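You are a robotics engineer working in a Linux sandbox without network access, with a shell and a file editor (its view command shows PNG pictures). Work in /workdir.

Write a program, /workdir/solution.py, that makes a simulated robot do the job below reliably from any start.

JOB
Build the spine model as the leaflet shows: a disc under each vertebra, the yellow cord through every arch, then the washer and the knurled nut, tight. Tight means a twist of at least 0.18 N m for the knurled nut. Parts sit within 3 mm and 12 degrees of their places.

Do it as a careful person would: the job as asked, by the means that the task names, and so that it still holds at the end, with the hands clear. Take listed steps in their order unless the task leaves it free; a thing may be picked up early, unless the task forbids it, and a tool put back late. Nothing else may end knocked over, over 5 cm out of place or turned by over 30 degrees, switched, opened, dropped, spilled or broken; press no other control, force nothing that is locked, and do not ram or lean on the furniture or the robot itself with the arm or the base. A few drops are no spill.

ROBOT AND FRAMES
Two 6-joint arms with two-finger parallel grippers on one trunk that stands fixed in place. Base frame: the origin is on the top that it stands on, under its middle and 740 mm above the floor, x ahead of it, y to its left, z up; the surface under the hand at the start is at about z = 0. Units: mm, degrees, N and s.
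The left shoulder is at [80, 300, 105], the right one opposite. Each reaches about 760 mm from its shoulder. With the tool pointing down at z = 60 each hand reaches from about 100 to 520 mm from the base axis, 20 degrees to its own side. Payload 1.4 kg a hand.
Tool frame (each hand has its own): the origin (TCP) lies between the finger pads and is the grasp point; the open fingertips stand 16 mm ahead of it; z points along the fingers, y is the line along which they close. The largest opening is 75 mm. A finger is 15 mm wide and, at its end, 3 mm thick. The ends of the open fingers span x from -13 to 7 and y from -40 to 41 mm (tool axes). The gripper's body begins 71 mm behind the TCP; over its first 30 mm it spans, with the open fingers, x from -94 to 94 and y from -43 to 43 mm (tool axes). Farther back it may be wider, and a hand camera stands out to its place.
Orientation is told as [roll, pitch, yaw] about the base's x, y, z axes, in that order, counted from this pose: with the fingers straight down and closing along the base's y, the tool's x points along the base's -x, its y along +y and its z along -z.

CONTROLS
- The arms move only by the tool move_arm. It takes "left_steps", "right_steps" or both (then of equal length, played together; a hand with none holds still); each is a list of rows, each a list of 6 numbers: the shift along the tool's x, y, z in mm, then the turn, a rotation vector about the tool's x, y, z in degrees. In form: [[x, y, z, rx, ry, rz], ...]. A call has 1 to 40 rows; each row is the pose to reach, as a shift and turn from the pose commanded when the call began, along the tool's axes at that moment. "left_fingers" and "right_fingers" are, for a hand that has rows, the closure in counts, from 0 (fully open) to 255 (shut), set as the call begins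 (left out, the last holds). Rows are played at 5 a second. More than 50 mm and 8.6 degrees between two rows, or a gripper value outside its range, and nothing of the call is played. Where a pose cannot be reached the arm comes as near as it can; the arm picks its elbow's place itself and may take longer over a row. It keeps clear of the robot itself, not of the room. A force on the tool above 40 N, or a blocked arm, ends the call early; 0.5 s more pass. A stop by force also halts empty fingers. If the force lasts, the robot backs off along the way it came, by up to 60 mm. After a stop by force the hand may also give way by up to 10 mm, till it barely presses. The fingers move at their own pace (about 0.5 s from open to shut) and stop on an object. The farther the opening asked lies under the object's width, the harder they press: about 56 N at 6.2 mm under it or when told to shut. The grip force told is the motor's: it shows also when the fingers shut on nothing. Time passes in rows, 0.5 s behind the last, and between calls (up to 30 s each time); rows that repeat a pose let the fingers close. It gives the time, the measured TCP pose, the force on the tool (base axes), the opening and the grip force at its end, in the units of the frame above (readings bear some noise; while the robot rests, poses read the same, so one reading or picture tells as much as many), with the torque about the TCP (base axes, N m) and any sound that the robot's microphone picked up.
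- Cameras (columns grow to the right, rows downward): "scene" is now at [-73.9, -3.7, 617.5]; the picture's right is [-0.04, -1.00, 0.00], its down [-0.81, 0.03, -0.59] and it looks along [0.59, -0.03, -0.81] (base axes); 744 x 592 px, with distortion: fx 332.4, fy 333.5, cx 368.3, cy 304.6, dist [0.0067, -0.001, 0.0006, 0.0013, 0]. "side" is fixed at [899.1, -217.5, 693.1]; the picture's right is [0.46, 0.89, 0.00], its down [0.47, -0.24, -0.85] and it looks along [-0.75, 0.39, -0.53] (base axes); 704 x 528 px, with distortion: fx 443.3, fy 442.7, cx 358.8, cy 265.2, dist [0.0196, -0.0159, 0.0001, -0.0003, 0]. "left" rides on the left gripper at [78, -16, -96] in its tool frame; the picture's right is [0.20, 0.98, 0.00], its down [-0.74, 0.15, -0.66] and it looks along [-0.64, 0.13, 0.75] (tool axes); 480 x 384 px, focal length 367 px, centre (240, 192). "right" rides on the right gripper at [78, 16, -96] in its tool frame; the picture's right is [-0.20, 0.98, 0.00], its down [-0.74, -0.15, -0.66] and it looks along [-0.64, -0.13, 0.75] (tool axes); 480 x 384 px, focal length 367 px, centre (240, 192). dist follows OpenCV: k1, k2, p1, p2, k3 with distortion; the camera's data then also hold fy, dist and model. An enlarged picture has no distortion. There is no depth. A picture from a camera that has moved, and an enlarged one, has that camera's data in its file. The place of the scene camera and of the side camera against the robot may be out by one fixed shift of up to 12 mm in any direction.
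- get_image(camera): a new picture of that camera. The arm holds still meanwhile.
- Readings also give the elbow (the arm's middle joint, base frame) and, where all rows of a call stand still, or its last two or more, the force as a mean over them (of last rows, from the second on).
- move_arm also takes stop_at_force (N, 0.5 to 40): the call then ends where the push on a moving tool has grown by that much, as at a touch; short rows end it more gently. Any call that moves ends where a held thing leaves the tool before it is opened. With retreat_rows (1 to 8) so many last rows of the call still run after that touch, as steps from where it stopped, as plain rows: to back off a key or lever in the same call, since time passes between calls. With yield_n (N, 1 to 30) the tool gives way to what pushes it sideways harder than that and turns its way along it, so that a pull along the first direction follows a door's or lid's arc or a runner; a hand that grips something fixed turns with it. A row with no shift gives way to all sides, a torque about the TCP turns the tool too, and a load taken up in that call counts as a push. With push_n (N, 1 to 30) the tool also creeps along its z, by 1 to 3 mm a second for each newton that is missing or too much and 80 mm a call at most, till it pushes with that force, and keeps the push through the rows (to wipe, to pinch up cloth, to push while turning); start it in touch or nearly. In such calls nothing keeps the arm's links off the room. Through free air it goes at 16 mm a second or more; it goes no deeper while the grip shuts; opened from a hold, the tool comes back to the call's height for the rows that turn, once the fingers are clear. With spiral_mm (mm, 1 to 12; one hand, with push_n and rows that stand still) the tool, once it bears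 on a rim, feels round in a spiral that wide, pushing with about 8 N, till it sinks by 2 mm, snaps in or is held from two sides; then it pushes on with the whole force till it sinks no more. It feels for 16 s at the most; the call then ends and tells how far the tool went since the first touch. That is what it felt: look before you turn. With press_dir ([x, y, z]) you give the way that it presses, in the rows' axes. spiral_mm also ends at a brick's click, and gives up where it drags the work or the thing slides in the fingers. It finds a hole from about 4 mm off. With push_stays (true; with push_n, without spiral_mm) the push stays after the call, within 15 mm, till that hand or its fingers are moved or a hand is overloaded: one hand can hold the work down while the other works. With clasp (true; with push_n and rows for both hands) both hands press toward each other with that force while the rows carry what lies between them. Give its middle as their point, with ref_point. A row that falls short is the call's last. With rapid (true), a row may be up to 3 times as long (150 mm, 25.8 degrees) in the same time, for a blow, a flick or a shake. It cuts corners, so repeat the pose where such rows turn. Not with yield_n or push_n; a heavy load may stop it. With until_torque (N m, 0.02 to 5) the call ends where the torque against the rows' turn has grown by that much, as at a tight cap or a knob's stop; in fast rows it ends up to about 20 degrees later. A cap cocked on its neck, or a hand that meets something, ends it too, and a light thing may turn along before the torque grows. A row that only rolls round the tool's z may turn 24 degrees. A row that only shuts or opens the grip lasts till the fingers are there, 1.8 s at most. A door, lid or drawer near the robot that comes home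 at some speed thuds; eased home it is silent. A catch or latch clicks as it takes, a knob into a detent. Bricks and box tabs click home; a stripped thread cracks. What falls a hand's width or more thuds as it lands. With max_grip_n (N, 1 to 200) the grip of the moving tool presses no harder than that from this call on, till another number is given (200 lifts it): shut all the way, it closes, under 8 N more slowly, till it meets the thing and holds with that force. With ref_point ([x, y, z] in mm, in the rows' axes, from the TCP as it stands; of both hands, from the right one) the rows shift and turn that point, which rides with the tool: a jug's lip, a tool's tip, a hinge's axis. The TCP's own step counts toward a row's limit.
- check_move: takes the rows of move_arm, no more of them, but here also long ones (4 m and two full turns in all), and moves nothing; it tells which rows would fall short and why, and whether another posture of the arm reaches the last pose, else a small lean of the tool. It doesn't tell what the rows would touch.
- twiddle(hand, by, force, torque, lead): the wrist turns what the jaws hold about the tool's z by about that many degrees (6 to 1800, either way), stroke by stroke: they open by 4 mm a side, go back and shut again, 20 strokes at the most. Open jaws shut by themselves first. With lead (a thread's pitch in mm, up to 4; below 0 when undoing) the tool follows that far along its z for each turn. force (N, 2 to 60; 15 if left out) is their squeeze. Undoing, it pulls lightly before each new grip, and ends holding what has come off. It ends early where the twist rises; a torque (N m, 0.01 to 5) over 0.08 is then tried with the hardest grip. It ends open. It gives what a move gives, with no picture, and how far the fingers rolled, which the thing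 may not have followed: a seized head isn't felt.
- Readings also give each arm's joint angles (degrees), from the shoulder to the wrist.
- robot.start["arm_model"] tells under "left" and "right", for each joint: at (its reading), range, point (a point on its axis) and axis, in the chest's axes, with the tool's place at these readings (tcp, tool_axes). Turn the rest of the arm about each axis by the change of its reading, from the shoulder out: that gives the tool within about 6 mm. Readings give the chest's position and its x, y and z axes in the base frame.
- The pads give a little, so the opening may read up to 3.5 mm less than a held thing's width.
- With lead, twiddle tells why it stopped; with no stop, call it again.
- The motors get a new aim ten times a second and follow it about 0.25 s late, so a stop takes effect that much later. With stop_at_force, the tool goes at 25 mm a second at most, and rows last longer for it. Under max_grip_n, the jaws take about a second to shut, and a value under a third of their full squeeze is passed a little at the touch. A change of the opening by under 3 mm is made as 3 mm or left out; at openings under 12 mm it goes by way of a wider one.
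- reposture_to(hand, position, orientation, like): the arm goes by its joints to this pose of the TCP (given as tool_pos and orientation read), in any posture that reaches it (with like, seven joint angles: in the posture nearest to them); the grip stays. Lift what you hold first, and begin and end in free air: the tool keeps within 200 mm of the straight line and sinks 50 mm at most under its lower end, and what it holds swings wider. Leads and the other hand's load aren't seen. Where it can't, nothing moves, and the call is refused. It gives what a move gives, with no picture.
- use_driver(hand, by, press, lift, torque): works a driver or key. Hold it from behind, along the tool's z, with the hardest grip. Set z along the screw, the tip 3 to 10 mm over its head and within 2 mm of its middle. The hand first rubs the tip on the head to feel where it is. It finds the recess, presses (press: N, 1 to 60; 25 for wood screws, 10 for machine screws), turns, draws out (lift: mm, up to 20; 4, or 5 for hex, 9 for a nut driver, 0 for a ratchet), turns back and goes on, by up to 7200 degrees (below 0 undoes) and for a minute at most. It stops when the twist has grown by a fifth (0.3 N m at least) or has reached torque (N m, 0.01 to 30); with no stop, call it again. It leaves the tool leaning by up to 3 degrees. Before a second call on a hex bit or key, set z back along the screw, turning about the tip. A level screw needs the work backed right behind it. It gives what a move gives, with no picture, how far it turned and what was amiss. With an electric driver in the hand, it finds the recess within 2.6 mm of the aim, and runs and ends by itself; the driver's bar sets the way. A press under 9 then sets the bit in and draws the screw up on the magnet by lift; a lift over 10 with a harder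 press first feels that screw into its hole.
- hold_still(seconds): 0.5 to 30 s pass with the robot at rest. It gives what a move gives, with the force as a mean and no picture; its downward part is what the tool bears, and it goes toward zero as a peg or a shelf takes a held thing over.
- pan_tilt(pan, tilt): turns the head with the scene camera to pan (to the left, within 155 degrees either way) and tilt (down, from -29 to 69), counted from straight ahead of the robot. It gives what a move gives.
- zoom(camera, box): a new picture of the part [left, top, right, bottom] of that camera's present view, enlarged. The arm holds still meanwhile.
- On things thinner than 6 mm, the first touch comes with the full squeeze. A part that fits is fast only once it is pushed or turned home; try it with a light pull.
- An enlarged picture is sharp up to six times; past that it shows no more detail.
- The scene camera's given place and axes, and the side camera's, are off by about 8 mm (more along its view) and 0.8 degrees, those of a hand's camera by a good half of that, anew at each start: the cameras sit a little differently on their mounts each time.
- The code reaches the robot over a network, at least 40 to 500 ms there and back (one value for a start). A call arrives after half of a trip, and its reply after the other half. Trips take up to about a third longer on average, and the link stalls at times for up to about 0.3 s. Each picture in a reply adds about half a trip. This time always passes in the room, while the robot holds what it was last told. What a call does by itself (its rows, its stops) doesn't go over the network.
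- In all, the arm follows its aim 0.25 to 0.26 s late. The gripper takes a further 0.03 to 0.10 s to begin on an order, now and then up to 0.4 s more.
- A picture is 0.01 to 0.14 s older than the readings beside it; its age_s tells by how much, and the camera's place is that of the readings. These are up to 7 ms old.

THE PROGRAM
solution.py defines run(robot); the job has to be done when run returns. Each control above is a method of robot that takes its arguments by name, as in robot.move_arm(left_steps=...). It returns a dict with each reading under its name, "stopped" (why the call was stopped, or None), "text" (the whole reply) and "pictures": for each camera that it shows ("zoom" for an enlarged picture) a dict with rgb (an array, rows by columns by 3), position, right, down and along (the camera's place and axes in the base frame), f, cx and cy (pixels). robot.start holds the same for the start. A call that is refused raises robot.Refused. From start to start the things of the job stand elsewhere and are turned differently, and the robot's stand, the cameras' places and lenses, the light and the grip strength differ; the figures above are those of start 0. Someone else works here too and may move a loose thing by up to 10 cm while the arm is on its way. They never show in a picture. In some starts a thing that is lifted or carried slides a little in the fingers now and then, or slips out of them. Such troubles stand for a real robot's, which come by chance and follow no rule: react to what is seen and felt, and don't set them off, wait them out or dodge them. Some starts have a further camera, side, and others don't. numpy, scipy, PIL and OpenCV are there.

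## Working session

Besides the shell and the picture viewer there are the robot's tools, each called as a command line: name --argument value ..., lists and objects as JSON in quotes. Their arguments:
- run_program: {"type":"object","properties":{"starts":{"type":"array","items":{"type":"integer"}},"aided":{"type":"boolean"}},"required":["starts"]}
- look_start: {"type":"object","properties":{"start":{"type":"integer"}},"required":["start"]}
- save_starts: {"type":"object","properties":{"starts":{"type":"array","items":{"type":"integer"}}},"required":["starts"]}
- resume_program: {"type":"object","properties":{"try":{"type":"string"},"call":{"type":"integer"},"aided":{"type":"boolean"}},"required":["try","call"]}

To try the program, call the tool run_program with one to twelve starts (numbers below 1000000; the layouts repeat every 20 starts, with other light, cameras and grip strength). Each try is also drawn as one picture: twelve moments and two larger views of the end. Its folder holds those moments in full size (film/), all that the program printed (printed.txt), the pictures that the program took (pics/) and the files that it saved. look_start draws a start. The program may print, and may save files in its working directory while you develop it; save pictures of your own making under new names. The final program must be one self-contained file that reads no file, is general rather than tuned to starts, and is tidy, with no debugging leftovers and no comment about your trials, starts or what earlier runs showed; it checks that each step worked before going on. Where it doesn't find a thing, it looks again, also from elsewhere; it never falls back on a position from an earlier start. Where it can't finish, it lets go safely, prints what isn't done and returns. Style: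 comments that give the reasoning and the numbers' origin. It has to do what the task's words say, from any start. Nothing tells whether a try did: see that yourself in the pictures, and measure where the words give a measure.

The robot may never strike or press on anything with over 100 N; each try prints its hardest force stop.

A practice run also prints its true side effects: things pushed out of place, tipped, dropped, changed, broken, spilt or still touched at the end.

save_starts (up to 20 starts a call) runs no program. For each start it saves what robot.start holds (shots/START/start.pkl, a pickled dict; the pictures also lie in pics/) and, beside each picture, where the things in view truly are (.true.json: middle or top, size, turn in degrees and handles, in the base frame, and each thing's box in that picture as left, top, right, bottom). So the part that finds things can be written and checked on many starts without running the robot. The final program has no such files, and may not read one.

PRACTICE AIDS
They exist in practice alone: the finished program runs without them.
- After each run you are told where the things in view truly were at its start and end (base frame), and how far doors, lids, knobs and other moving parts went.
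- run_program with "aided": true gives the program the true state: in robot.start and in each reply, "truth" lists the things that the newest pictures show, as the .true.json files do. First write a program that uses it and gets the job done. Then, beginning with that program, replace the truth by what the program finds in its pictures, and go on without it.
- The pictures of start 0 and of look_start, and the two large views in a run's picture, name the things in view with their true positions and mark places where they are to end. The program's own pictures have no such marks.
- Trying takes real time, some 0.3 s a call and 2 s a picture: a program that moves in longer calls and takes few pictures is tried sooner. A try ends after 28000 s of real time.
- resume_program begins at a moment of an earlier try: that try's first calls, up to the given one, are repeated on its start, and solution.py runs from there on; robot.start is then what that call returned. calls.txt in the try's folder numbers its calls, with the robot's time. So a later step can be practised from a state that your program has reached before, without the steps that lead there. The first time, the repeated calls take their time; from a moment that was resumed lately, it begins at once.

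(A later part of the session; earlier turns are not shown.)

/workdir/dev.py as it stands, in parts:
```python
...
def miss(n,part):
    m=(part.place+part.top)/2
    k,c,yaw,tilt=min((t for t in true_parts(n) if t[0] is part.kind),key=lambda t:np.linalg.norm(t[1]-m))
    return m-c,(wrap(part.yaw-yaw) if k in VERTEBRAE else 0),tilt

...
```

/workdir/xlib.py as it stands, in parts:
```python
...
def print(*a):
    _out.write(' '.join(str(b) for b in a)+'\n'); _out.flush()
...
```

```bash
cd /workdir && ls && grep TEST runs/040_*/out.txt | head -150
```

```text
build.py
cal1.py
cal2.py
calx.py
dev.py
ds.py
e1.py
e2.py
e3.py
e4.py
e5.py
e6.py
ed.py
geo.py
geo2.py
harness.py
kin.py
kintest.py
kt
mc.py
mcr
mont.py
mounts.pkl
o
offsets.npy
pics
plan_pic.py
py
runs
shots
show.py
sm.py
solution.py
src
src_032
src_033
src_034
src_035
src_036
src_037
start0
t1.py
t10.py
t11.py
t12.py
t13.py
t14.py
t15.py
t16.py
t17.py
t18.py
t19.py
t2.py
t20.py
t21.py
t22.py
t23.py
t24.py
t25.py
t26.py
t27.py
t28.py
t3.py
t4.py
t5.py
t6.py
t7.py
t8.py
t9.py
why.py
x1.py
x2.py
x3.py
x4.py
x5.py
x6.py
x_aided.py
x_drop.py
x_full.py
x_stack.py
x_wash.py
x_wash2.py
xa.py
xl.py
xlib.py
runs/040_start109/out.txt:[74 134s] TEST 25 3 3 5.36 0.52 8.45 2.19 0.50 0.10 0.50 9.03
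runs/040_start109/out.txt:[91 161s] TEST 7.50 0 1 3.51 1.75 6.49 3.60 0.00 17.20 0.00 7.75
runs/040_start109/out.txt:[108 187s] TEST 14 -3 3 3.05 1.64 5.81 2.35 0.00 0.10 0.00 7.53
runs/040_start117/out.txt:[72 142s] TEST 14 0 1 0.55 0.04 1.01 -0.07 24.80 11.20 24.80 8.96
runs/040_start117/out.txt:[85 166s] TEST 7.50 -3 -1 -3.79 0.28 -2.79 0.56 23.50 8.00 23.50 9.13
runs/040_start117/out.txt:[100 190s] TEST 25 0 3 1.30 -0.19 7.75 2.45 0.00 6.40 0.00 9.06
runs/040_start117/out.txt:[116 218s] TEST 7.50 -3 3 -0.75 -0.98 -0.24 -0.89 23.50 9.10 23.50 9.79
runs/040_start117/out.txt:[130 244s] TEST 7.50 0 -1 0.57 0.25 3.95 3.68 0.00 45.10 0.00 9.38
runs/040_start117/out.txt:[146 272s] TEST 7.50 0 1 3.43 0.09 7.76 2.87 0.00 27.50 0.00 8.78
runs/040_start117/out.txt:[162 298s] TEST 14 3 3 4.13 -0.02 5.12 -0.32 23.50 9.80 23.50 9.46
runs/040_start117/out.txt:[176 322s] TEST 14 3 -1 3.18 0.83 7.68 3.84 0.00 20.90 0.00 8.65
runs/040_start117/out.txt:[192 349s] TEST 7.50 0 3 4.03 0.82 4.68 0.74 23.50 8.40 23.50 8.32
runs/040_start117/out.txt:[207 376s] TEST 7.50 3 3 5.02 -0.26 9.44 1.54 0.00 18.20 0.00 8.95
runs/040_start117/out.txt:[223 402s] TEST 25 -3 1 0.07 1.18 0.12 1.09 23.20 21.80 23.20 8.09
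runs/040_start117/out.txt:[238 425s] TEST 25 -3 3 -1.69 -0.23 -1.63 -0.39 23.00 22.10 23.00 9.41
runs/040_start117/out.txt:[253 449s] TEST 7.50 3 1 6.27 -0.59 6.17 -0.74 23.50 9.20 23.50 9.52
runs/040_start117/out.txt:[268 474s] TEST 7.50 -3 1 -1.60 0.23 -1.11 0.01 23.20 10.50 23.20 9.03
runs/040_start117/out.txt:[283 497s] TEST 25 0 -1 1.34 1.52 1.11 0.67 23.00 22.90 23.00 10.19
runs/040_start117/out.txt:[296 518s] TEST 14 -3 -1 -3.01 0.82 -3.02 -0.72 23.50 9.30 23.50 10.12
runs/040_start117/out.txt:[311 542s] TEST 25 3 3 6.17 -0.50 9.88 0.33 0.00 41.80 0.00 9.38
runs/040_start117/out.txt:[347 597s] TEST 25 3 -1 3.84 0.77 3.91 0.50 23.20 22.90 23.20 8.95
runs/040_start117/out.txt:[362 621s] TEST 14 -3 3 0.63 0.06 1.60 0.20 23.50 11.30 23.50 9.08
runs/040_start117/out.txt:[377 644s] TEST 25 0 1 2.92 -0.05 3.19 -0.09 23.20 22.70 23.20 9.09
runs/040_start117/out.txt:[392 667s] TEST 14 -3 1 -1.44 -0.21 -1.43 -0.25 23.20 15.40 23.20 9.35
runs/040_start117/out.txt:[407 692s] TEST 14 3 1 5.73 0.16 8.60 1.90 0.00 26.30 0.00 9.26
runs/040_start25/out.txt:[69 140s] TEST 25 -3 -1 -3.35 0.23 -3.53 -1.14 0.30 0.00 0.30 9.61
runs/040_start25/out.txt:[86 169s] TEST 7.50 3 1 3.34 -0.28 4.03 -0.38 23.90 8.50 23.90 9.23
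runs/040_start25/out.txt:[101 194s] TEST 7.50 -3 -1 -0.89 0.92 -1.39 -0.96 23.60 9.80 23.60 9.69
runs/040_start25/out.txt:[116 219s] TEST 7.50 0 1 0.54 -0.96 0.50 -1.13 25.40 5.50 25.40 9.42
runs/040_start25/out.txt:[131 243s] TEST 14 3 3 3.04 -0.17 4.11 -0.29 23.20 15.80 23.20 8.79
runs/040_start25/out.txt:[146 267s] TEST 7.50 0 -1 1.65 0.33 2.00 -0.15 23.60 7.40 23.60 8.88
runs/040_start25/out.txt:[161 290s] TEST 25 0 3 0.85 -1.10 1.36 -1.15 22.90 20.70 22.90 9.66
runs/040_start25/out.txt:[175 314s] TEST 7.50 0 3 0.99 -1.38 1.28 -1.55 23.20 8.00 23.20 10.19
runs/040_start25/out.txt:[190 336s] TEST 25 -3 3 -1.95 -0.46 -0.98 -0.65 22.90 20.80 22.90 9.15
runs/040_start25/out.txt:[205 359s] TEST 14 -3 1 -2.13 -0.16 -1.81 -1.24 23.20 15.90 23.20 10.07
runs/040_start25/out.txt:[220 382s] TEST 14 -3 -1 -4.24 -0.02 -1.13 1.79 23.20 15.00 0.00 9.42
runs/040_start25/out.txt:[236 411s] TEST 7.50 3 3 4.41 -0.87 9.85 1.63 0.00 17.90 0.00 9.38
runs/040_start25/out.txt:[251 436s] TEST 25 0 1 -0.94 -0.52 0.40 0.56 23.20 21.30 23.20 9.36
runs/040_start25/out.txt:[265 458s] TEST 25 0 -1 1.36 0.81 1.72 1.06 23.20 22.00 23.20 9.35
runs/040_start25/out.txt:[279 482s] TEST 7.50 -3 3 -1.98 -0.96 -1.47 -1.62 23.60 8.70 23.60 10.45
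runs/040_start25/out.txt:[294 507s] TEST 7.50 3 -1 2.66 0.18 2.95 -1.67 23.90 5.00 23.90 10.57
runs/040_start25/out.txt:[308 529s] TEST 14 0 1 -0.46 -0.34 1.63 0.61 23.20 14.40 23.20 9.96
runs/040_start25/out.txt:[323 552s] TEST 25 3 3 3.08 -0.50 4.24 -0.95 23.20 21.80 23.20 9.04
runs/040_start25/out.txt:[338 575s] TEST 14 3 1 5.20 0.77 4.71 -0.23 23.20 15.00 23.20 9.13
runs/040_start25/out.txt:[353 598s] TEST 14 0 3 1.65 -1.41 2.75 -1.67 23.20 15.60 23.20 10.35
runs/040_start25/out.txt:[368 620s] TEST 25 3 1 3.37 0.33 4.21 -0.04 23.20 21.40 23.20 8.88
runs/040_start25/out.txt:[393 659s] TEST 25 -3 1 -1.85 -0.99 -1.54 -1.01 23.20 21.70 23.20 9.63
runs/040_start25/out.txt:[408 682s] TEST 25 3 -1 2.99 -0.33 3.05 -0.76 23.60 21.70 23.60 9.49
runs/040_start25/out.txt:[422 705s] TEST 14 3 -1 2.47 0.06 5.71 2.08 0.00 20.00 0.00 9.12
runs/040_start25/out.txt:[437 731s] TEST 14 0 -1 0.98 1.28 4.22 3.81 0.00 1.30 0.00 9.48
runs/040_start25/out.txt:[453 759s] TEST 7.50 -3 1 -3.91 -0.28 -2.74 -0.46 23.60 7.90 23.60 8.86
runs/040_start3/out.txt:[72 135s] TEST 14 0 3 2.56 0.07 7.72 2.47 0.00 11.90 0.00 8.05
runs/040_start3/out.txt:[88 159s] TEST 25 -3 1 -0.21 0.73 -0.18 0.65 24.80 22.70 24.80 7.71
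runs/040_start3/out.txt:[102 183s] TEST 7.50 3 -1 3.38 0.16 3.65 0.14 25.40 7.20 25.40 8.64
runs/040_start3/out.txt:[117 206s] TEST 7.50 -3 3 -3.15 -0.77 -2.86 -0.90 23.50 8.30 23.50 9.21
runs/040_start3/out.txt:[132 228s] TEST 25 3 3 3.36 -0.29 3.64 -0.50 23.10 24.10 23.10 8.97
runs/040_start3/out.txt:[146 250s] TEST 14 -3 1 -3.03 -0.47 -2.15 -0.69 23.40 14.10 23.40 9.37
runs/040_start3/out.txt:[160 270s] TEST 25 -3 -1 -3.54 0.24 -3.38 0.06 23.00 24.30 23.00 8.47
runs/040_start3/out.txt:[175 291s] TEST 25 0 1 -1.75 -0.33 -1.72 -0.18 23.10 24.50 23.10 9.08
runs/040_start3/out.txt:[189 312s] TEST 25 3 1 2.60 -0.91 2.86 -1.08 23.10 24.40 23.10 9.65
runs/040_start3/out.txt:[203 334s] TEST 14 3 -1 3.81 0.97 6.51 2.70 0.00 21.20 0.00 9.08
runs/040_start3/out.txt:[219 361s] TEST 7.50 3 3 6.35 0.59 9.10 2.47 0.70 0.10 0.70 7.50
runs/040_start3/out.txt:[235 385s] TEST 25 -3 3 0.63 0.48 0.99 0.42 23.10 23.90 23.10 7.57
runs/040_start3/out.txt:[250 409s] TEST 14 3 1 4.29 0.41 4.20 -0.03 23.40 14.50 23.40 8.63
runs/040_start3/out.txt:[264 432s] TEST 7.50 -3 -1 -3.01 1.28 -3.12 -0.27 23.40 10.20 23.40 9.10
runs/040_start3/out.txt:[278 454s] TEST 7.50 0 -1 -1.75 -0.16 -1.35 0.07 23.40 10.00 23.40 8.86
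runs/040_start3/out.txt:[293 476s] TEST 25 0 3 -0.11 0.07 0.37 -0.30 23.10 24.70 23.10 8.62
runs/040_start3/out.txt:[307 498s] TEST 7.50 0 1 -0.32 -0.75 -0.39 -0.84 23.30 10.70 23.30 9.32
runs/040_start3/out.txt:[321 518s] TEST 14 -3 -1 -2.13 1.14 -2.24 -0.37 23.40 14.40 23.40 9.12
runs/040_start3/out.txt:[336 541s] TEST 7.50 0 3 0.67 -0.72 0.61 -1.62 23.40 7.70 23.40 9.60
runs/040_start3/out.txt:[351 562s] TEST 14 3 3 2.84 -0.28 3.07 -0.61 23.40 13.60 23.40 8.89
runs/040_start3/out.txt:[366 584s] TEST 14 0 -1 0.79 1.47 1.09 -0.39 23.30 13.80 0.70 9.08
runs/040_start3/out.txt:[382 608s] TEST 25 3 -1 3.39 0.51 3.57 0.57 23.10 23.40 23.10 8.00
runs/040_start3/out.txt:[406 644s] TEST 14 0 1 0.64 -0.07 0.65 -0.31 25.20 11.30 25.20 8.73
runs/040_start3/out.txt:[420 668s] TEST 7.50 3 1 3.62 -0.83 4.03 -0.97 23.80 10.50 23.50 9.59
runs/040_start3/out.txt:[435 692s] TEST 7.50 -3 1 -3.25 -0.32 -1.40 -0.50 23.70 6.10 23.70 9.16
runs/040_start3/out.txt:[449 713s] TEST 25 0 -1 -0.18 0.69 -0.17 0.18 23.30 24.50 23.30 8.61
runs/040_start51/out.txt:[81 163s] TEST 14 0 -1 2.92 -0.19 2.45 -0.89 23.30 14.40 23.30 9.85
runs/040_start51/out.txt:[96 188s] TEST 25 -3 -1 -3.70 1.05 -3.80 0.44 0.20 0.20 0.20 10.77
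runs/040_start51/out.txt:[112 216s] TEST 25 0 -1 0.66 0.65 0.55 -0.24 23.10 24.80 23.10 9.38
runs/040_start51/out.txt:[127 242s] TEST 25 -3 3 -1.56 -1.04 -1.59 -1.13 23.10 25.60 23.10 9.94
runs/040_start51/out.txt:[142 266s] TEST 14 3 1 3.96 -1.75 4.12 -1.68 23.30 14.50 23.30 10.67
runs/040_start51/out.txt:[156 292s] TEST 7.50 0 1 -0.12 -1.07 1.98 0.61 23.30 6.90 23.30 10.34
runs/040_start51/out.txt:[171 317s] TEST 25 3 3 3.73 -1.00 5.32 -0.88 23.30 22.00 23.30 10.12
runs/040_start51/out.txt:[186 342s] TEST 25 3 1 4.46 -1.93 4.59 -1.80 23.30 25.70 23.30 10.69
runs/040_start51/out.txt:[201 366s] TEST 25 0 3 2.94 -0.91 3.80 -0.70 23.30 20.90 23.30 9.53
runs/040_start51/out.txt:[216 392s] TEST 7.50 3 3 5.68 -1.21 6.49 -1.28 23.50 6.70 23.50 10.17
runs/040_start51/out.txt:[230 416s] TEST 7.50 3 -1 3.46 0.94 3.58 -0.96 23.80 6.50 23.80 9.98
runs/040_start51/out.txt:[244 438s] TEST 25 0 1 -0.76 -0.35 1.97 0.10 22.90 25.80 22.90 10.27
runs/040_start51/out.txt:[258 461s] TEST 25 -3 1 -2.38 -1.54 -2.15 -2.06 23.10 25.80 23.10 11.15
runs/040_start51/out.txt:[272 484s] TEST 14 3 -1 1.31 0.33 3.61 0.30 23.10 13.70 23.10 10.62
runs/040_start51/out.txt:[287 507s] TEST 14 -3 3 -1.47 -2.07 -1.48 -2.31 23.30 14.10 23.30 11.11
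runs/040_start51/out.txt:[301 532s] TEST 7.50 -3 -1 -3.65 0.35 -2.36 0.32 23.50 12.00 23.50 10.54
runs/040_start51/out.txt:[316 558s] TEST 7.50 3 1 3.72 -1.52 4.04 -1.44 23.80 6.50 23.80 10.33
runs/040_start51/out.txt:[330 582s] TEST 7.50 0 -1 1.41 1.08 3.55 1.93 23.30 8.40 23.30 9.88
runs/040_start51/out.txt:[344 604s] TEST 14 0 3 2.38 -0.52 1.61 -2.04 23.10 12.90 23.10 11.17
runs/040_start51/out.txt:[358 628s] TEST 14 -3 -1 -2.39 0.76 -1.25 1.20 23.10 13.40 23.10 10.52
runs/040_start51/out.txt:[373 652s] TEST 14 3 3 5.61 -1.17 6.54 -1.20 23.30 14.20 23.30 10.12
runs/040_start51/out.txt:[388 678s] TEST 7.50 -3 1 -2.05 -0.42 -1.83 -0.50 23.50 6.40 23.50 9.44
runs/040_start51/out.txt:[401 700s] TEST 14 0 1 -0.79 -1.15 2.55 -0.46 23.30 14.20 23.30 10.56
runs/040_start51/out.txt:[415 722s] TEST 25 3 -1 0.41 0.70 0.46 0.44 23.10 21.30 23.10 10.34
runs/040_start51/out.txt:[429 744s] TEST 14 -3 1 -3.00 -0.56 -2.58 -0.87 23.30 14.50 23.30 10.96
runs/040_start51/out.txt:[443 769s] TEST 7.50 -3 3 -1.69 -1.26 -0.39 -1.40 23.50 6.50 23.50 10.51
runs/040_start65/out.txt:[70 139s] TEST 14 3 1 3.65 -0.32 3.66 -0.31 24.90 14.30 24.90 8.69
runs/040_start65/out.txt:[96 178s] TEST 14 0 3 2.51 -0.78 2.63 -0.92 24.90 14.40 24.90 9.26
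runs/040_start65/out.txt:[111 201s] TEST 14 3 -1 3.42 0.51 3.32 -0.13 23.80 9.60 23.80 8.53
runs/040_start65/out.txt:[137 240s] TEST 25 0 1 2.14 -0.74 2.98 -1.08 24.90 21.90 24.90 9.44
runs/040_start65/out.txt:[152 264s] TEST 14 3 3 7.05 0.21 9.40 0.90 0.00 35.50 0.00 8.14
runs/040_start65/out.txt:[168 291s] TEST 25 3 3 5.95 0.03 9.11 1.46 0.60 0.10 0.60 7.82
runs/040_start65/out.txt:[184 318s] TEST 14 0 1 2.92 0.98 5.83 2.81 0.00 15.70 0.00 6.98
runs/040_start65/out.txt:[200 344s] TEST 14 0 -1 1.75 1.21 2.70 1.13 23.50 8.30 23.50 7.11
runs/040_start65/out.txt:[215 367s] TEST 14 -3 -1 -1.16 1.31 -0.45 1.67 25.20 13.40 25.20 8.17
runs/040_start65/out.txt:[229 389s] TEST 25 3 -1 2.72 1.46 3.43 0.52 24.60 21.00 24.60 8.63
runs/040_start65/out.txt:[250 427s] TEST 7.50 -3 -1 -0.95 1.85 -0.96 1.25 0.00 31.80 0.00 9.31
runs/040_start65/out.txt:[266 454s] TEST 7.50 -3 1 0.29 -0.07 1.87 -0.34 23.50 8.80 23.50 8.22
runs/040_start65/out.txt:[280 479s] TEST 7.50 3 1 2.66 -0.46 3.67 -1.11 23.50 10.90 23.50 9.53
runs/040_start65/out.txt:[295 504s] TEST 7.50 3 3 7.18 -0.70 9.94 0.48 0.00 19.00 0.00 8.42
```

```bash
cd /workdir && cat src/80_hands.py && cat x_wash2.py
```

```text
# ------------------------------------------------------- picking parts up

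# The arms reach the rod's top only with the fingers leaning by 40 degrees or more, and
# past 48 the hand's camera comes too near the mat while they pick.
THREADING_TILTS, ALL_TILTS = (45, 41), (-25, -12, 0, 15, 30, 45)
SQUEEZE = 25.0          # firm enough for parts of a few dozen grams
LEEWAY = 14.0           # the fingers open this much wider than the part
STAND_OFF = 50.0        # from here the hand still passes over a lying vertebra


def grip_pose(tilt, azimuth, above=0.5):
    """The tool in a part's frame: fingertips beside the hole, this far above the underside."""
    pose = hand_pose(0 * UP, tilt, azimuth)
    lowest = apply(pose, FINGERTIP + [FINGER_EDGE, 0, 16])[:, 2].min()
    # An upright finger meets the part with the middle of its end, a leaning one with its corner.
    touching = apply(pose, [FINGER_EDGE - np.interp(tilt, [-25, 0, 45], [10, 5.5, 0.7]), 0, 15.4])
    return moved(pose, [-touching[0], -touching[1], above - lowest])


def gripped_width(kind, grip):
    return 2 * np.linalg.norm(kind.half_axes * grip[:2, 1])


def askew(grip):
    """By how many degrees the jaws are turned from a vertebra's widest span."""
    return abs(wrap(2 * heading(grip))) / 2


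def grips_for(kind, tilts):
    """Grips that suit a part. A vertebra's body is oval, and its processes leave little room."""
    if kind not in VERTEBRAE:
        # Leaning fingers that fall short squeeze a round part forward, so they reach 1 mm past its middle.
        return [moved(grip_pose(tilt, azimuth, 5.0 if kind is NUT else 0.3), tilt / 45 * level(azimuth))
                for tilt in tilts for azimuth in range(0, 360, 10)]
    grips = []
    for tilt in tilts:
        for azimuth in np.add.outer([0, 180], np.arange(-30, 31, 5)).flat:
            for above in (0.5, 5, 9):
                grip = grip_pose(tilt, azimuth, above)
                balls = np.vstack([hand_balls(1, gripped_width(kind, grip) + more) for more in (4, LEEWAY)])
                if (kind.shape.distance(apply(grip, balls[:, :3])) - balls[:, 3]).min() > 1.9:
                    grips.append(grip)
                    break
    return grips


def drawn_back(pose, distance):
    """The tool on its way to or from a grip, on which the part stays in its camera's view."""
    return moved(pose, distance * unit(0.5 * UP - pose[:3, 2]))


class Handler(Bench):
    """Picks up and puts down loose parts."""

    def __init__(self, robot):
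        super().__init__(robot)
        self.failed = []                # arm and tool pose of each grip that did not work
        self.setbacks = 0               # how often the present step has gone wrong

    def rate_grips(self, arm, part, pose, grips, leeway=LEEWAY):
        """How well each grip can be made on the part in this pose, up to 10; below zero it cannot.

        With less leeway for the fingers, the hand may also come closer to other things.
        """
        rating = np.full(len(grips), -1.0)
        if not grips:
            return rating
        backs = (0, 20, STAND_OFF)
        postures, room = arm.ik(np.array([drawn_back(pose @ grip, back) for grip in grips for back in backs]))
        room = room.reshape(-1, len(backs)).min(axis=1) - 3
        postures = postures[np.repeat(room > 0, len(backs))]
        if len(postures):
            width = 2 * part.kind.radius + leeway
            gaps = clearance(arm, postures, self.things(arm, [part, self.other(arm)]), width, floor=-99) + 10 - leeway
            # Only the slim fingertips may brush the mat or the table.
            centres, radii = arm_balls(arm, postures, width)
            ground = MAT_TOP * (inside_mat(self.mat, centres) > -radii) + np.where(radii > 5, 6, -2.5)
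            # Far out, heights are measured a few mm off; a part that seems sunk takes its ground along.
            sunk = max(0, self.ground(pose[:3, 3], -25) - pose[2, 3])
            gaps[(centres[..., 2] - radii < ground - sunk).any(axis=1)] = -1
            rating[room > 0] = np.minimum(np.minimum(gaps.reshape(-1, len(backs)).min(axis=1), room[room > 0]), 10)
        # Stretched out, the arm sags and follows badly, so that is a last resort.
        rating = np.minimum(rating, max(0.5, (575 - np.linalg.norm(pose[:3, 3] - arm.points[0])) / 3))
        for pose_then in (pose_then for arm_then, pose_then in self.failed if arm_then is arm):
            differ = np.linalg.inv(pose_then) @ pose @ np.array(grips)
            shifts, turns = np.linalg.norm([differ[:, :3, 3], turn_of(differ)], axis=2)
            rating[(shifts < 12) & (turns < 18)] = -1
        return rating

    def look_at(self, arm, part, reach):
        """Measure a lying part with this hand's camera, and note where it is."""
        view = self.eyes[arm].look(part.top, part.kind.shape.high[1] + reach + 8)
        sighting = Sighting(view, part, reach, 1.5, self.screens([part]))
        if part.kind in VERTEBRAE:
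            orient([sighting], [UP], (6, 3))
        show(part.kind.name, sighting)
        if not sighting.convinces(0.45):
            self.loose.remove(part)
            raise Trouble(f'the {part.kind.name} is not where it was')
        sighting = Sighting(view, sighting.part, 1.5, 4.0, self.screens([part]))
        sighting.sharpen(5, np.eye(3) if part.slope > 5 else [UP])
        show(part.kind.name, sighting)
        log('look', part.kind.name, sighting.score, sighting.part.place, sighting.part.place - part.place, wrap(sighting.part.yaw - part.yaw), sighting.part.slope)
        part.pose = sighting.part.pose

    def pick(self, arm, part, grip, leeway=LEEWAY):
        width = gripped_width(part.kind, grip)
        # Until it has worked the grip counts as failed, so that a second try comes from elsewhere.
        self.failed.append((arm, part.pose @ grip))
        arm.open_to(width + leeway)
        self.go(arm, arm.ik(drawn_back(part.pose @ grip, STAND_OFF))[0])
        self.look_at(arm, part, 12)
        goal = part.pose @ grip
        arm.slide(drawn_back(goal, 24))
        arm.slide(drawn_back(goal, 8))
        # The fingertips may now touch the mat, so the rest is not used for trimming.
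        arm.slide(goal, trim=False)
        log('arrived', arm.pose[:3, 3] - goal[:3, 3])
        # The jolt of closing may lift the tips 2 mm, half the washer's height, unless they bear lightly on the mat.
        sink = arm.pose[2, 3] - goal[2, 3] + (2.5 if part.kind is WASHER else min(0.7 * self.setbacks, 2))
        if sink > 0.7:
            arm.slide(moved(goal, -sink * UP), trim=False)
        arm.fingers(255, 7, max_grip_n=SQUEEZE)
        log('gripped', arm.width, width, arm.reading('grasp_force'), arm.pose[:3, 3] - goal[:3, 3])
        # The pads and a disc's rubber give by up to 4 mm.
        if not -6 < arm.width - width < 3:
            arm.open_to(width + leeway)
            arm.slide(drawn_back(goal, STAND_OFF))
            raise Trouble(f'the fingers did not close on the {part.kind.name}')
        self.failed.pop()
        held = np.linalg.inv(arm.pose) @ part.pose
        held[1, 3] = 0                  # the jaws centre it
        self.loose.remove(part)
        arm.load, arm.grip = (part, held), grip
        arm.slide(drawn_back(arm.pose, STAND_OFF))

    @staticmethod
    def holds(arm):
        """Whether the load is still between the fingers."""
        arm.fingers(255, 5)
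        return arm.width > min(arm.load[0].kind.half_axes)

    def let_go(self, arm):
        """Open the fingers and draw them back; gives the part."""
        part, held = arm.load
        part.pose, arm.load = arm.pose @ held, None
        arm.open_to(gripped_width(part.kind, np.linalg.inv(held)) + LEEWAY - 3)
        arm.slide(drawn_back(arm.pose, STAND_OFF))
        return part

    def put_down(self, arm, pose):
        goal = pose @ np.linalg.inv(arm.load[1])
        self.go(arm, arm.ik(drawn_back(goal, STAND_OFF))[0])
        arm.slide(moved(goal, 32 * UP))
        arm.slide(moved(goal, 7 * UP))
        arm.slide(moved(goal, -2 * UP), 30, trim=False)
        self.loose.append(self.let_go(arm))
        self.loose[-1].pose = rigid([*self.loose[-1].place[:2], pose[2, 3]], self.loose[-1].yaw * UP)

    def set_aside(self, arm):
        """Lay the held part on a new place, as near as may be to the open middle of this arm's side."""
        part, grip = arm.load[0], arm.grip
        # However the part has slid or tipped, the hand comes down as it did to pick it up.
        arm.load = part, np.linalg.inv(grip)
        yaws = [swing - heading(grip) for swing in (0, 30, -30)]
        for pose in self.free_poses(arm, part, apply(self.mat, [0, 165 * arm.side, 0]), yaws):
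            if np.linalg.norm(pose[:3, 3] - part.place) > 40 and self.rate_grips(arm, part, pose, [grip])[0] > 5:
                return self.put_down(arm, pose)
        self.put_down(arm, part.pose)

    def free_poses(self, arm, part, near, yaws):
        """Poses on the mat where the part can lie clear of all else, the nearest first.

        The yaws are counted from the direction in which the arm reaches out to the place.
        """
        spots = apply(self.mat, [(x, y, 0) for x in range(-120, 121, 30) for y in range(-240, 241, 30)])
        spots = sorted([np.r_[near[:2], MAT_TOP], *spots], key=lambda spot: np.linalg.norm(spot - near))
        balls, things = part.kind.shape.balls, self.things(arm, [part, self.other(arm)])
        for spot in spots:
            for yaw in yaws:
                pose = rigid(spot, (bearing(spot - arm.points[0]) + yaw) * UP)
                centres = apply(pose, balls[:, :3])
                gaps = (shape.distance(apply(np.linalg.inv(at), centres)) - balls[:, 3] for shape, at in things)
                if inside_mat(self.mat, spot) > 28 and all(gap.min() > 10 for gap in gaps):
                    yield pose
MINUTES = 45
import itertools
def _build(self):
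    arm = self.arms[0]; home = None
    combos = list(itertools.product((7.5, 14, 25), (-3, 0, 3), (-1, 1, 3)))
    np.random.default_rng(int(self.stand[0, 3] * 100)).shuffle(combos)
    for squeeze, along, sink in combos:
        try:
            if not any(p.kind is WASHER for p in self.loose): self.search(WASHER)
            part = [p for p in self.loose if p.kind is WASHER][0]
            grips = grips_for(WASHER, (45,))
            r = self.rate_grips(arm, part, part.pose, grips)
            if r.max() <= 0: log('LOST'); return
            grip = grips[np.argmax(r - 99 * (r <= 0) - [awkwardness(arm, part, g) for g in grips])]
            arm.open_to(40)
            self.go(arm, arm.ik(drawn_back(part.pose @ grip, STAND_OFF))[0])
            self.look_at(arm, part, 12)
            if home is None: home = part.pose.copy()
            goal = moved(part.pose @ grip, along * level(heading(part.pose @ grip)) + max(0, -sink) * UP)
            arm.slide(drawn_back(goal, 24)); arm.slide(drawn_back(goal, 8)); arm.slide(goal, trim=False)
            s = arm.pose[2, 3] - goal[2, 3] + max(0, sink)
            if s > 0.7: arm.slide(moved(goal, -s * UP), trim=False)
            a = arm.pose[:3, 3] - (part.pose @ grip)[:3, 3]
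            arm.fingers(255, 15 if squeeze < 8 else 7, max_grip_n=squeeze)
            b = arm.pose[:3, 3] - (part.pose @ grip)[:3, 3]; u = level(heading(goal))
            w, f = arm.width, arm.reading('grasp_force')
            self.loose.remove(part)
            try: arm.slide(drawn_back(arm.pose, STAND_OFF))
            finally: log('TEST', squeeze, along, sink, a @ u, a[2], b @ u, b[2], w, f, arm.width, part.place[2])
            if arm.width < 18: raise Trouble('missed')
            arm.load, arm.grip = (part, np.linalg.inv(grip)), grip
            self.put_down(arm, home if self.rate_grips(arm, part, home, [grip])[0] > 0 else part.pose)
        except Trouble as t:
            log('TROUBLE', t); arm.load = None; self.review()
Job.build = _build
```

```bash
cd /workdir && cat > /tmp/an.py <<'E'
import glob,re,numpy as np
R=[]
for f in sorted(glob.glob('runs/040_*/out.txt')):
    for l in open(f):
        if ' TEST ' in l: R.append([float(x) for x in l.split('TEST')[1].split()]+[int(f.split('start')[1].split('/')[0])])
R=np.array(R); miss=R[:,9]<18
print(len(R),miss.mean())
for n,c in (('squeeze',0),('along',1),('sink',2),('start',11)):
    print(n,[(v,int(miss[R[:,c]==v].sum()),int((R[:,c]==v).sum())) for v in np.unique(R[:,c])])
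for a in (-3,0,3):
    print(a,[(s,int(miss[(R[:,1]==a)&(R[:,2]==s)].sum()),int(((R[:,1]==a)&(R[:,2]==s)).sum())) for s in (-1,1,3)])
for s in (-1,1,3):
  print('sink',s,[(lo,int(miss[m].sum()),int(m.sum())) for lo in range(-6,8,2) for m in [(R[:,3]>=lo)&(R[:,3]<lo+2)&(R[:,2]==s)]])
for q in (7.5,14,25):
  print('sq',q,[(lo,int(miss[m].sum()),int(m.sum())) for lo in range(-6,8,2) for m in [(R[:,3]>=lo)&(R[:,3]<lo+2)&(R[:,0]==q)]])
E
python3 /tmp/an.py; cat src/90_job.py
```

```text
117 0.21367521367521367
squeeze [(np.float64(7.5), 8, 39), (np.float64(14.0), 11, 40), (np.float64(25.0), 6, 38)]
along [(np.float64(-3.0), 5, 37), (np.float64(0.0), 8, 38), (np.float64(3.0), 12, 42)]
sink [(np.float64(-1.0), 10, 38), (np.float64(1.0), 4, 41), (np.float64(3.0), 11, 38)]
start [(np.float64(3.0), 4, 26), (np.float64(25.0), 5, 26), (np.float64(51.0), 1, 26), (np.float64(65.0), 5, 14), (np.float64(109.0), 3, 3), (np.float64(117.0), 7, 22)]
-3 [(-1, 4, 13), (1, 0, 13), (3, 1, 11)]
0 [(-1, 3, 12), (1, 3, 15), (3, 2, 11)]
3 [(-1, 3, 13), (1, 1, 13), (3, 8, 16)]
sink -1 [(-6, 1, 1), (-4, 2, 9), (-2, 1, 5), (0, 3, 11), (2, 3, 12), (4, 0, 0), (6, 0, 0)]
sink 1 [(-6, 0, 0), (-4, 0, 7), (-2, 0, 11), (0, 0, 5), (2, 3, 13), (4, 1, 4), (6, 0, 1)]
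sink 3 [(-6, 0, 0), (-4, 0, 1), (-2, 0, 8), (0, 1, 7), (2, 2, 10), (4, 4, 8), (6, 4, 4)]
sq 7.5 [(-6, 0, 0), (-4, 0, 7), (-2, 1, 9), (0, 1, 7), (2, 2, 9), (4, 2, 4), (6, 2, 3)]
sq 14 [(-6, 1, 1), (-4, 0, 6), (-2, 0, 5), (0, 2, 8), (2, 6, 14), (4, 1, 5), (6, 1, 1)]
sq 25 [(-6, 0, 0), (-4, 2, 4), (-2, 0, 10), (0, 1, 8), (2, 0, 12), (4, 2, 3), (6, 1, 1)]


# ----------------------------------------------------------------- the job

HOVER = 30.0            # a carried part arrives this far above the rod


def awkwardness(arm, part, grip):
    """A small count against steep fingers, a long reach and a wrist turned aside, to choose among free grips."""
    reach = part.place - arm.points[0]
    return -5 * grip[2, 2] + (np.linalg.norm(reach) + abs(wrap(heading(part.pose @ grip) - bearing(reach)))) / 100


class Builder(Handler):
    """Stacks the parts on the rod."""

    next_up = None          # the part that was last picked up to be threaded

    @property
    def seat(self):
        """The height above the mat at which the next part comes to rest."""
        return NUT_RESTS if len(self.stack) == len(ORDER) - 1 else SEAT + sum(part.kind.height for part in self.stack)

    def on_rod(self, height):
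        return self.stand @ rigid(height * UP)

    def off_axis(self, arm):
        return np.linalg.norm((arm.pose - self.stand)[:2, 3])

    def lowest(self, arm, kind, grip):
        """How far down the rod this grip can take a part, and the joints' least room on the way."""
        heights = np.r_[ROD_TOP + HOVER, np.arange(ROD_TOP, self.seat, -6), self.seat]
        postures, room = arm.ik(np.array([self.on_rod(height) @ grip for height in heights]))
        things = self.things(arm, [self.other(arm), *self.stack])
        gaps = clearance(arm, postures, things, gripped_width(kind, grip))
        count = np.argmax(np.r_[(room < 4) | (gaps < 3), True])
        return (heights[count - 1], room[:count].min()) if count else (np.inf, -1)

    def threading_grips(self, arm, kind):
        """The grips with which this arm can thread a part, in the stand's frame, the best first."""
        grips = [grip for grip in grips_for(kind, THREADING_TILTS) if kind is NUT or kind is WASHER or askew(grip) < 45]
        room = arm.ik(np.array([self.on_rod(ROD_TOP) @ grip for grip in grips]))[1]
        rated = []
        for grip in np.array(grips)[room > 8]:
            height, room = self.lowest(arm, kind, grip)
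            # The rod meets the palm 110 mm above the fingertips; the first parts slide the rest.
            if height <= max(self.seat, ROD_TOP - 80):
                rated.append((min(room, 20) - height / 2 - 0.4 * askew(grip) * (kind in VERTEBRAE), grip))
        return [grip for _, grip in sorted(rated, key=lambda pair: -pair[0])]

    def fetch(self, kind):
        """Pick up a part of this kind ready for threading, or else lay it where that can be done."""
        self.next_up = None
        if not any(part.kind is kind for part in self.loose):
            self.search(kind)
        parts = [part for part in self.loose if part.kind is kind]
        if not parts:
            raise Trouble(f'no {kind.name} is to be seen')
        wanted = {arm: self.threading_grips(arm, kind) for arm in self.arms}
        if kind not in VERTEBRAE:
            # A round part may be taken from any side.
            wanted = {arm: grips_for(kind, THREADING_TILTS) if grips else [] for arm, grips in wanted.items()}
        options = [(rating - 0.15 * k * (kind in VERTEBRAE) - awkwardness(arm, part, grips[k]), arm, part, grips[k])
                   for arm, grips in wanted.items() for part in parts
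                   for k, rating in enumerate(self.rate_grips(arm, part, part.pose, grips)) if rating > 1]
        if options:
            _, arm, part, grip = max(options, key=lambda option: option[0])
            log('fetch', kind.name, arm.name, _, part.place, 'az', heading(grip), 'above', grip[2, 3])
            self.next_up = part
            self.pick(arm, part, grip)
        elif not any(self.stage(parts, wanted, freedom) for freedom in (8, 2.5)):
            # Next best is to get it into the open, or else the parts that lie nearest to it.
            apart = {part: np.linalg.norm(part.place - parts[0].place) for part in self.loose}
            others = [part for part in sorted(apart, key=apart.get) if 0 < apart[part] < 120]
            if not any(self.shift(part, leeway) for part in parts + others for leeway in (LEEWAY, LEEWAY / 2)):
                # With no other grip left, those that failed deserve another try.
                self.failed.clear()
                raise Trouble(f'no hand can get at the {kind.name}')

    def shift(self, part, leeway):
        """Set a part aside by its freest grip; tells whether there was one."""
        grips = grips_for(part.kind, ALL_TILTS)
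        if leeway < LEEWAY:
            # Rolled by 4 degrees, both fingers still meet the part while the gripper's body is 8 mm aside.
            grips += [rigid(0.7 * UP, roll * level(heading(grip))) @ grip for grip in grips for roll in (-4, 4)]
        faults = [0.1 * askew(grip) * (part.kind in VERTEBRAE) + grip[2, 0] + 25 * abs(grip[2, 1]) for grip in grips]
        options = [(rating - faults[k], arm, grips[k]) for arm in self.arms
                   for k, rating in enumerate(self.rate_grips(arm, part, part.pose, grips, leeway)) if rating > 0]
        if options:
            _, arm, grip = max(options, key=lambda option: option[0])
            log('shift', part.kind.name, arm.name, leeway, _, grip[2, :3], heading(grip))
            self.pick(arm, part, grip, leeway)
            self.set_aside(arm)
        return bool(options)

    def stage(self, parts, wanted, freedom):
        """Move one of the parts to a place and turn in which a wanted grip is this free; tells whether it could."""
        grips = grips_for(parts[0].kind, ALL_TILTS)
        options = [(self.rate_grips(arm, part, part.pose, grips), arm, part) for arm in self.arms for part in parts]
        for here, arm, part in sorted(options, key=lambda option: -option[0].max()):
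            usable = [grip for grip, rating in zip(grips, here) if rating > max(0, here.max() - 6)]
            for taker in (arm, self.other(arm)) if usable else ():
                best = wanted[taker][:4] if part.kind in VERTEBRAE else wanted[taker][::2]
                swings = (0, 25, -25, 50, -50) if part.kind in VERTEBRAE else (0, 60, -60, 120, -120, 180)
                yaws = [swing - heading(grip) for swing in swings for grip in best[:1]]
                for pose in self.free_poses(taker, part, part.place, yaws):
                    if self.rate_grips(taker, part, pose, best).max() < freedom:
                        continue
                    there = self.rate_grips(arm, part, pose, usable)
                    if there.max() > 3:
                        merit = np.minimum(there, self.rate_grips(arm, part, part.pose, usable)) - 99 * (there <= 3)
                        grip = usable[np.argmax(merit - [0.2 * askew(g) * (part.kind in VERTEBRAE) for g in usable])]
                        log('stage', part.kind.name, arm.name, part.place, part.yaw, '->', pose[:3, 3], bearing(pose[:3, 0]), 'grip', grip[:3, 2], askew(grip))
                        self.pick(arm, part, grip)
                        self.put_down(arm, pose)
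                        return True
        return False

    def watch(self, arm):
        """Bring the other hand's camera to where it sees the rod's top across this hand."""
        other, grip = self.other(arm), np.linalg.inv(arm.load[1])
        azimuth = heading(self.stand @ grip)
        # After a setback it looks from elsewhere, which also changes the background.
        wishes = [(distance, 45 + dip, azimuth + arm.side * apart, dip)
                  for apart in np.roll((90, 100, 80, 112, 68, 125), -(self.setbacks % 4))
                  for distance in (275, 255, 235) for dip in (0, 6, 12)]
        lowered = arm.ik(self.on_rod(ROD_TOP) @ grip)[0]
        for posture in self.vantages(other, self.on_rod(ROD_TOP)[:3, 3], wishes, 12):
            if arms_apart(other, posture[None], arm, lowered)[0] > 10:
                return self.go(other, posture)
        raise Trouble('the free hand finds no view of the rod')

    def look_across(self, arm):
        half = 0.6 * arm.load[0].kind.shape.high[0] + 34
        return self.eyes[self.other(arm)].look(self.on_rod(ROD_TOP + 5)[:3, 3], half)

    def sight_rod(self, view):
        """Where a view shows the rod's top, and the level axis across that line of sight."""
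        bare = np.clip(self.seat + 3, ROD_TOP - 36, ROD_TOP - 14)
        screens = self.screens([ROD, CORD, *self.stack])
        patch, outline = rod_patch(view, self.stand[:3, 3], bare, ROD_TOP - 3, 12, 5.0, screens)
        score, shift = locate_rod(patch, outline, 12)
        show('rod', patch, outline, shift, score)
        if score < 0.3:
            raise Trouble('the rod is not where it was')
        # The cameras disagree by some mm; the stand's place is kept near their mean.
        self.move_stand(rigid((score > 0.55) * shift[0] / 4 * patch.axes[0]))
        return patch.point(shift), unit(np.cross(patch.point(shift) - patch.eye, UP))

    @staticmethod
    def sight_held(view, part, reach, across, screens=None):
        """A held part as a view shows it; across is how far it is trusted sideways."""
        rough = Sighting(view, part, reach, 2.0, screens)
        # Seen nearly edge-on, a lean toward the camera looks like one away from it, so only a turn within the
        # picture is sought. The black nut's cannot be told against the black fingers; its bore forgives 7 degrees.
        lean = [unit(rough.patch.axes[2] * [1, 1, 0])] * (part.kind is not NUT)
        if isinstance(view, Stencil):
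            axes = lean
            orient([rough], axes, (5, 2))
        else:
            yaw = [UP] * (part.kind in VERTEBRAE)
            axes = lean + yaw
            orient([rough], yaw, (4, 2))
        show('rough', rough)
        if rough.score < 0.25:
            raise Trouble(f'the {part.kind.name} does not sit right in the fingers')
        fine = Sighting(view, rough.part, (across, 1), 4.0, screens).sharpen(across, axes, 3, across)
        show('fine', fine)
        log('seen', view.camera.name, rough.score, fine.part.place - part.place, turn_of(fine.part.pose @ np.linalg.inv(part.pose)))
        return fine.part

    def sight_side(self, arm, backdrop, reach):
        """Note how the other hand sees the part slid and tipped between the jaws.

        Gives the axis across that view, and how far along it hole and rod are apart. As both are
        in one picture, errors of the camera's own place cancel.
        """
        part, view = Part(arm.load[0].kind, arm.pose @ arm.load[1]), self.look_across(arm)
        rod, side_on = self.sight_rod(view)
        seen = self.sight_held(Stencil(view, backdrop), part, reach, 1.0)
        ahead = side_on @ (seen.place - rod)
        jaws, along = arm.pose[:3, 1], np.cross(arm.pose[:3, 1], UP)
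        place = part.place + along * (ahead - side_on @ (part.place - self.stand[:3, 3])) / (side_on @ along)
        # The two arms disagree on heights by up to 4 mm, and the jaws hold the part midway.
        higher = seen.place[2] - part.place[2]
        place += (higher - np.clip(higher, -4, 4)) * UP + (arm.pose[:3, 3] - place) @ jaws * jaws
        arm.load = arm.load[0], np.linalg.inv(arm.pose) @ moved(seen.pose, place - seen.place)
        return side_on, ahead

    def sight_hole(self, arm, backdrop):
        """Note how the part sits in the fingers, and give how far its hole stands beside the rod."""
        side_on, ahead = self.sight_side(arm, backdrop, (9, 7))
        seen = Part(arm.load[0].kind, arm.pose @ arm.load[1])
        view = self.eyes[arm].look(seen.place - 8 * UP, 0.4 * seen.kind.shape.high[0] + 30)
        rod, head_on = self.sight_rod(view)
        # The fingertips hide a small part's sides from their own camera, but they hold it midway.
        across = 1.0 if seen.kind in VERTEBRAE else 0.3
        own = self.sight_held(view, seen, (2.5 * across, seen.kind.height / 4 + 4), across,
                              self.screens([ROD, CORD, *self.stack]))
        arm.load = arm.load[0], np.linalg.inv(arm.pose) @ own.pose
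        return np.linalg.solve([side_on, head_on, UP], [ahead, head_on @ (own.place - rod), 0])

    def line_up(self, arm):
        """Bring the held part just over the rod; gives the tool's pose that sets it on the tip."""
        kind, held = arm.load[0].kind, arm.load[1]
        if kind not in VERTEBRAE:
            # A round part's own x axis is free, so it is renamed to suit the best grip.
            swing = heading(np.linalg.inv(held)) - heading(self.threading_grips(arm, kind)[0])
            arm.load = arm.load[0], held @ rigid(turn=swing * UP)
        hover = self.on_rod(ROD_TOP + HOVER) @ np.linalg.inv(arm.load[1])
        # The room behind the rod is full of look-alikes, so it is first pictured with the part held high.
        high = arm.ik(hand_pose(hover[:3, 3] + 35 * UP, 55, heading(hover)))[0]
        # The other hand must not be shut in under this one.
        self.make_way(arm, high[None], 45)
        self.go(arm, high)
        self.watch(arm)
        checkpoint(self)
        backdrop = self.look_across(arm)
        arm.slide(hover)
        # On its way the part may have slid by most of its height.
        self.sight_side(arm, backdrop, (16, 0.75 * kind.height + 5))
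        arm.slide(moved(hover, (self.on_rod(ROD_TOP + 14) - hover @ arm.load[1])[:3, 3]))
        for count, gap in enumerate((8, 4, 10, 5, 4)):
            beside = self.sight_hole(arm, backdrop)
            now = arm.pose @ arm.load[1]
            turn = turn_of(self.stand @ np.linalg.inv(now)) * [1, 1, kind in VERTEBRAE]
            # The holes leave 3 degrees of play.
            goal = turned(arm.pose, turn * (np.linalg.norm(turn) > (2 if count else 1)), now[:3, 3])
            goal = moved(goal, (MAT_TOP + ROD_TOP - now[2, 3]) * UP - beside)
            log('beside', beside, turn, now[2, 3] - MAT_TOP - ROD_TOP)
            if not 30 < np.degrees(np.arccos(-goal[2, 2])) < 72:
                raise Trouble(f'the {kind.name} has tipped too far in the fingers')
            # The joints stick and slip, so short moves are no better than about 1.5 mm.
            if count and np.linalg.norm(beside) < 1.6 + 0.4 * count and np.linalg.norm(turn) < 3 + count / 2:
                return goal
            arm.slide(moved(goal, gap * UP))
        raise Trouble(f'the {kind.name} does not come over the rod')

    def lower(self, arm, goal):
        """Take the held part down the rod, rubbing it about lightly where it catches; tells whether it got there."""
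        self.make_way(arm, arm.line(goal), 3)
        arm.slide(goal, 30, trim=False)
        for stroke in (3.0, 4.0, 5.5):
            short = arm.pose[2, 3] - goal[2, 3]
            log('lower', (goal @ arm.load[1])[2, 3] - MAT_TOP, arm.pose[:3, 3] - goal[:3, 3], arm.reading('force'))
            if short < 4:
                break
            # Aimed 3 mm too low, the arm bears down with about 1 N while it draws a star.
            star = [moved(goal, (short - 3) * UP + stroke * way) for way in level(157.5 * np.arange(9))]
            arm.play(np.repeat(arm.ik(np.array(star + [goal]), arm.aim)[0], 3, axis=0), trim=False)
        return arm.pose[2, 3] - goal[2, 3] < 6.5

    def thread(self, arm):
        """Lower the held part down the rod and let go of it."""
        kind = arm.load[0].kind
        on_tip = self.line_up(arm)
        checkpoint(self)
        end = min(self.lowest(arm, kind, np.linalg.inv(arm.load[1]))[0], max(self.seat, ROD_TOP - 60))
        # It may catch on the rod's tip, on the step under the thread and on the cord's tip.
        stops = [height for height in (ROD_TOP - 9, THREAD_START - 7, CORD_TOP - 20) if height > end]
        try:
            for height in stops + [end]:
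                if not self.lower(arm, moved(on_tip, (height - ROD_TOP) * UP)) and height >= CORD_TOP - 20:
                    raise Trouble(f'the {kind.name} catches on its way down')
        except Trouble:
            arm.slide(moved(on_tip, HOVER * UP), trim=False)
            raise
        self.settle(arm)

    def settle(self, arm):
        """Let go of a part over the rod; it counts as stacked once it is seen on its seat."""
        part = self.let_go(arm)
        part.pose = self.on_rod(self.seat)
        self.stack.append(part)
        if not self.seen_seated(arm, part):
            self.stack.pop()
            self.review()
            if sum(other.kind is part.kind for other in self.loose + self.stack) == ORDER.count(part.kind):
                raise Trouble(f'the {part.kind.name} has fallen beside the rod')
            # It lies nowhere else, so it is on the rod; the next part's height will tell the rest.
            log('UNSURE', part.kind.name)
            part.pose = self.on_rod(self.seat)
            self.stack.append(part)

    def sight_stacked(self, view, part, reach):
        return Sighting(view, part, reach, 3.0, self.screens([ROD, PEDESTAL, *self.stack])).sharpen(1, [UP])

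    def seen_seated(self, arm, part):
        """Whether the part shows at its seat's height, from one of up to three sides."""
        azimuth = heading(arm.pose)
        for swings in ((15, 5), (35, 45), (-10, -25)):
            wishes = [(distance, tilt, azimuth - arm.side * swing, 5) for swing in swings
                      for distance in (210, 240, 180) for tilt in (42, 32, 22, 52)]
            for posture in self.vantages(arm, part.top, wishes, 12, [self.other(arm)])[:1]:
                self.go(arm, posture)
                sighting = self.sight_stacked(self.eyes[arm].look(part.top, 55), part, 7)
                show('seated', sighting)
                log('seated', part.kind.name, sighting.score, sighting.part.place - part.place, turn_of(sighting.part.pose @ np.linalg.inv(part.pose)))
                # The arm sags a little up here, so heights read about 2 mm too high.
                above = sighting.part.place[2] - part.place[2] - 2
                if sighting.score > (0.33 if part.kind in VERTEBRAE else 0.4) and abs(above) < 4.5:
                    return True
        return False

    def add(self, kind):
        """Get a part of this kind from wherever it lies onto the stack."""
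        for _ in range(4):
            for arm in self.arms:
                if arm.load and arm.load[0] is self.next_up:
                    return self.thread(arm)
                if arm.load:
                    self.set_aside(arm)
            self.fetch(kind)
        raise Trouble(f'the {kind.name} does not come to lie within reach')
```

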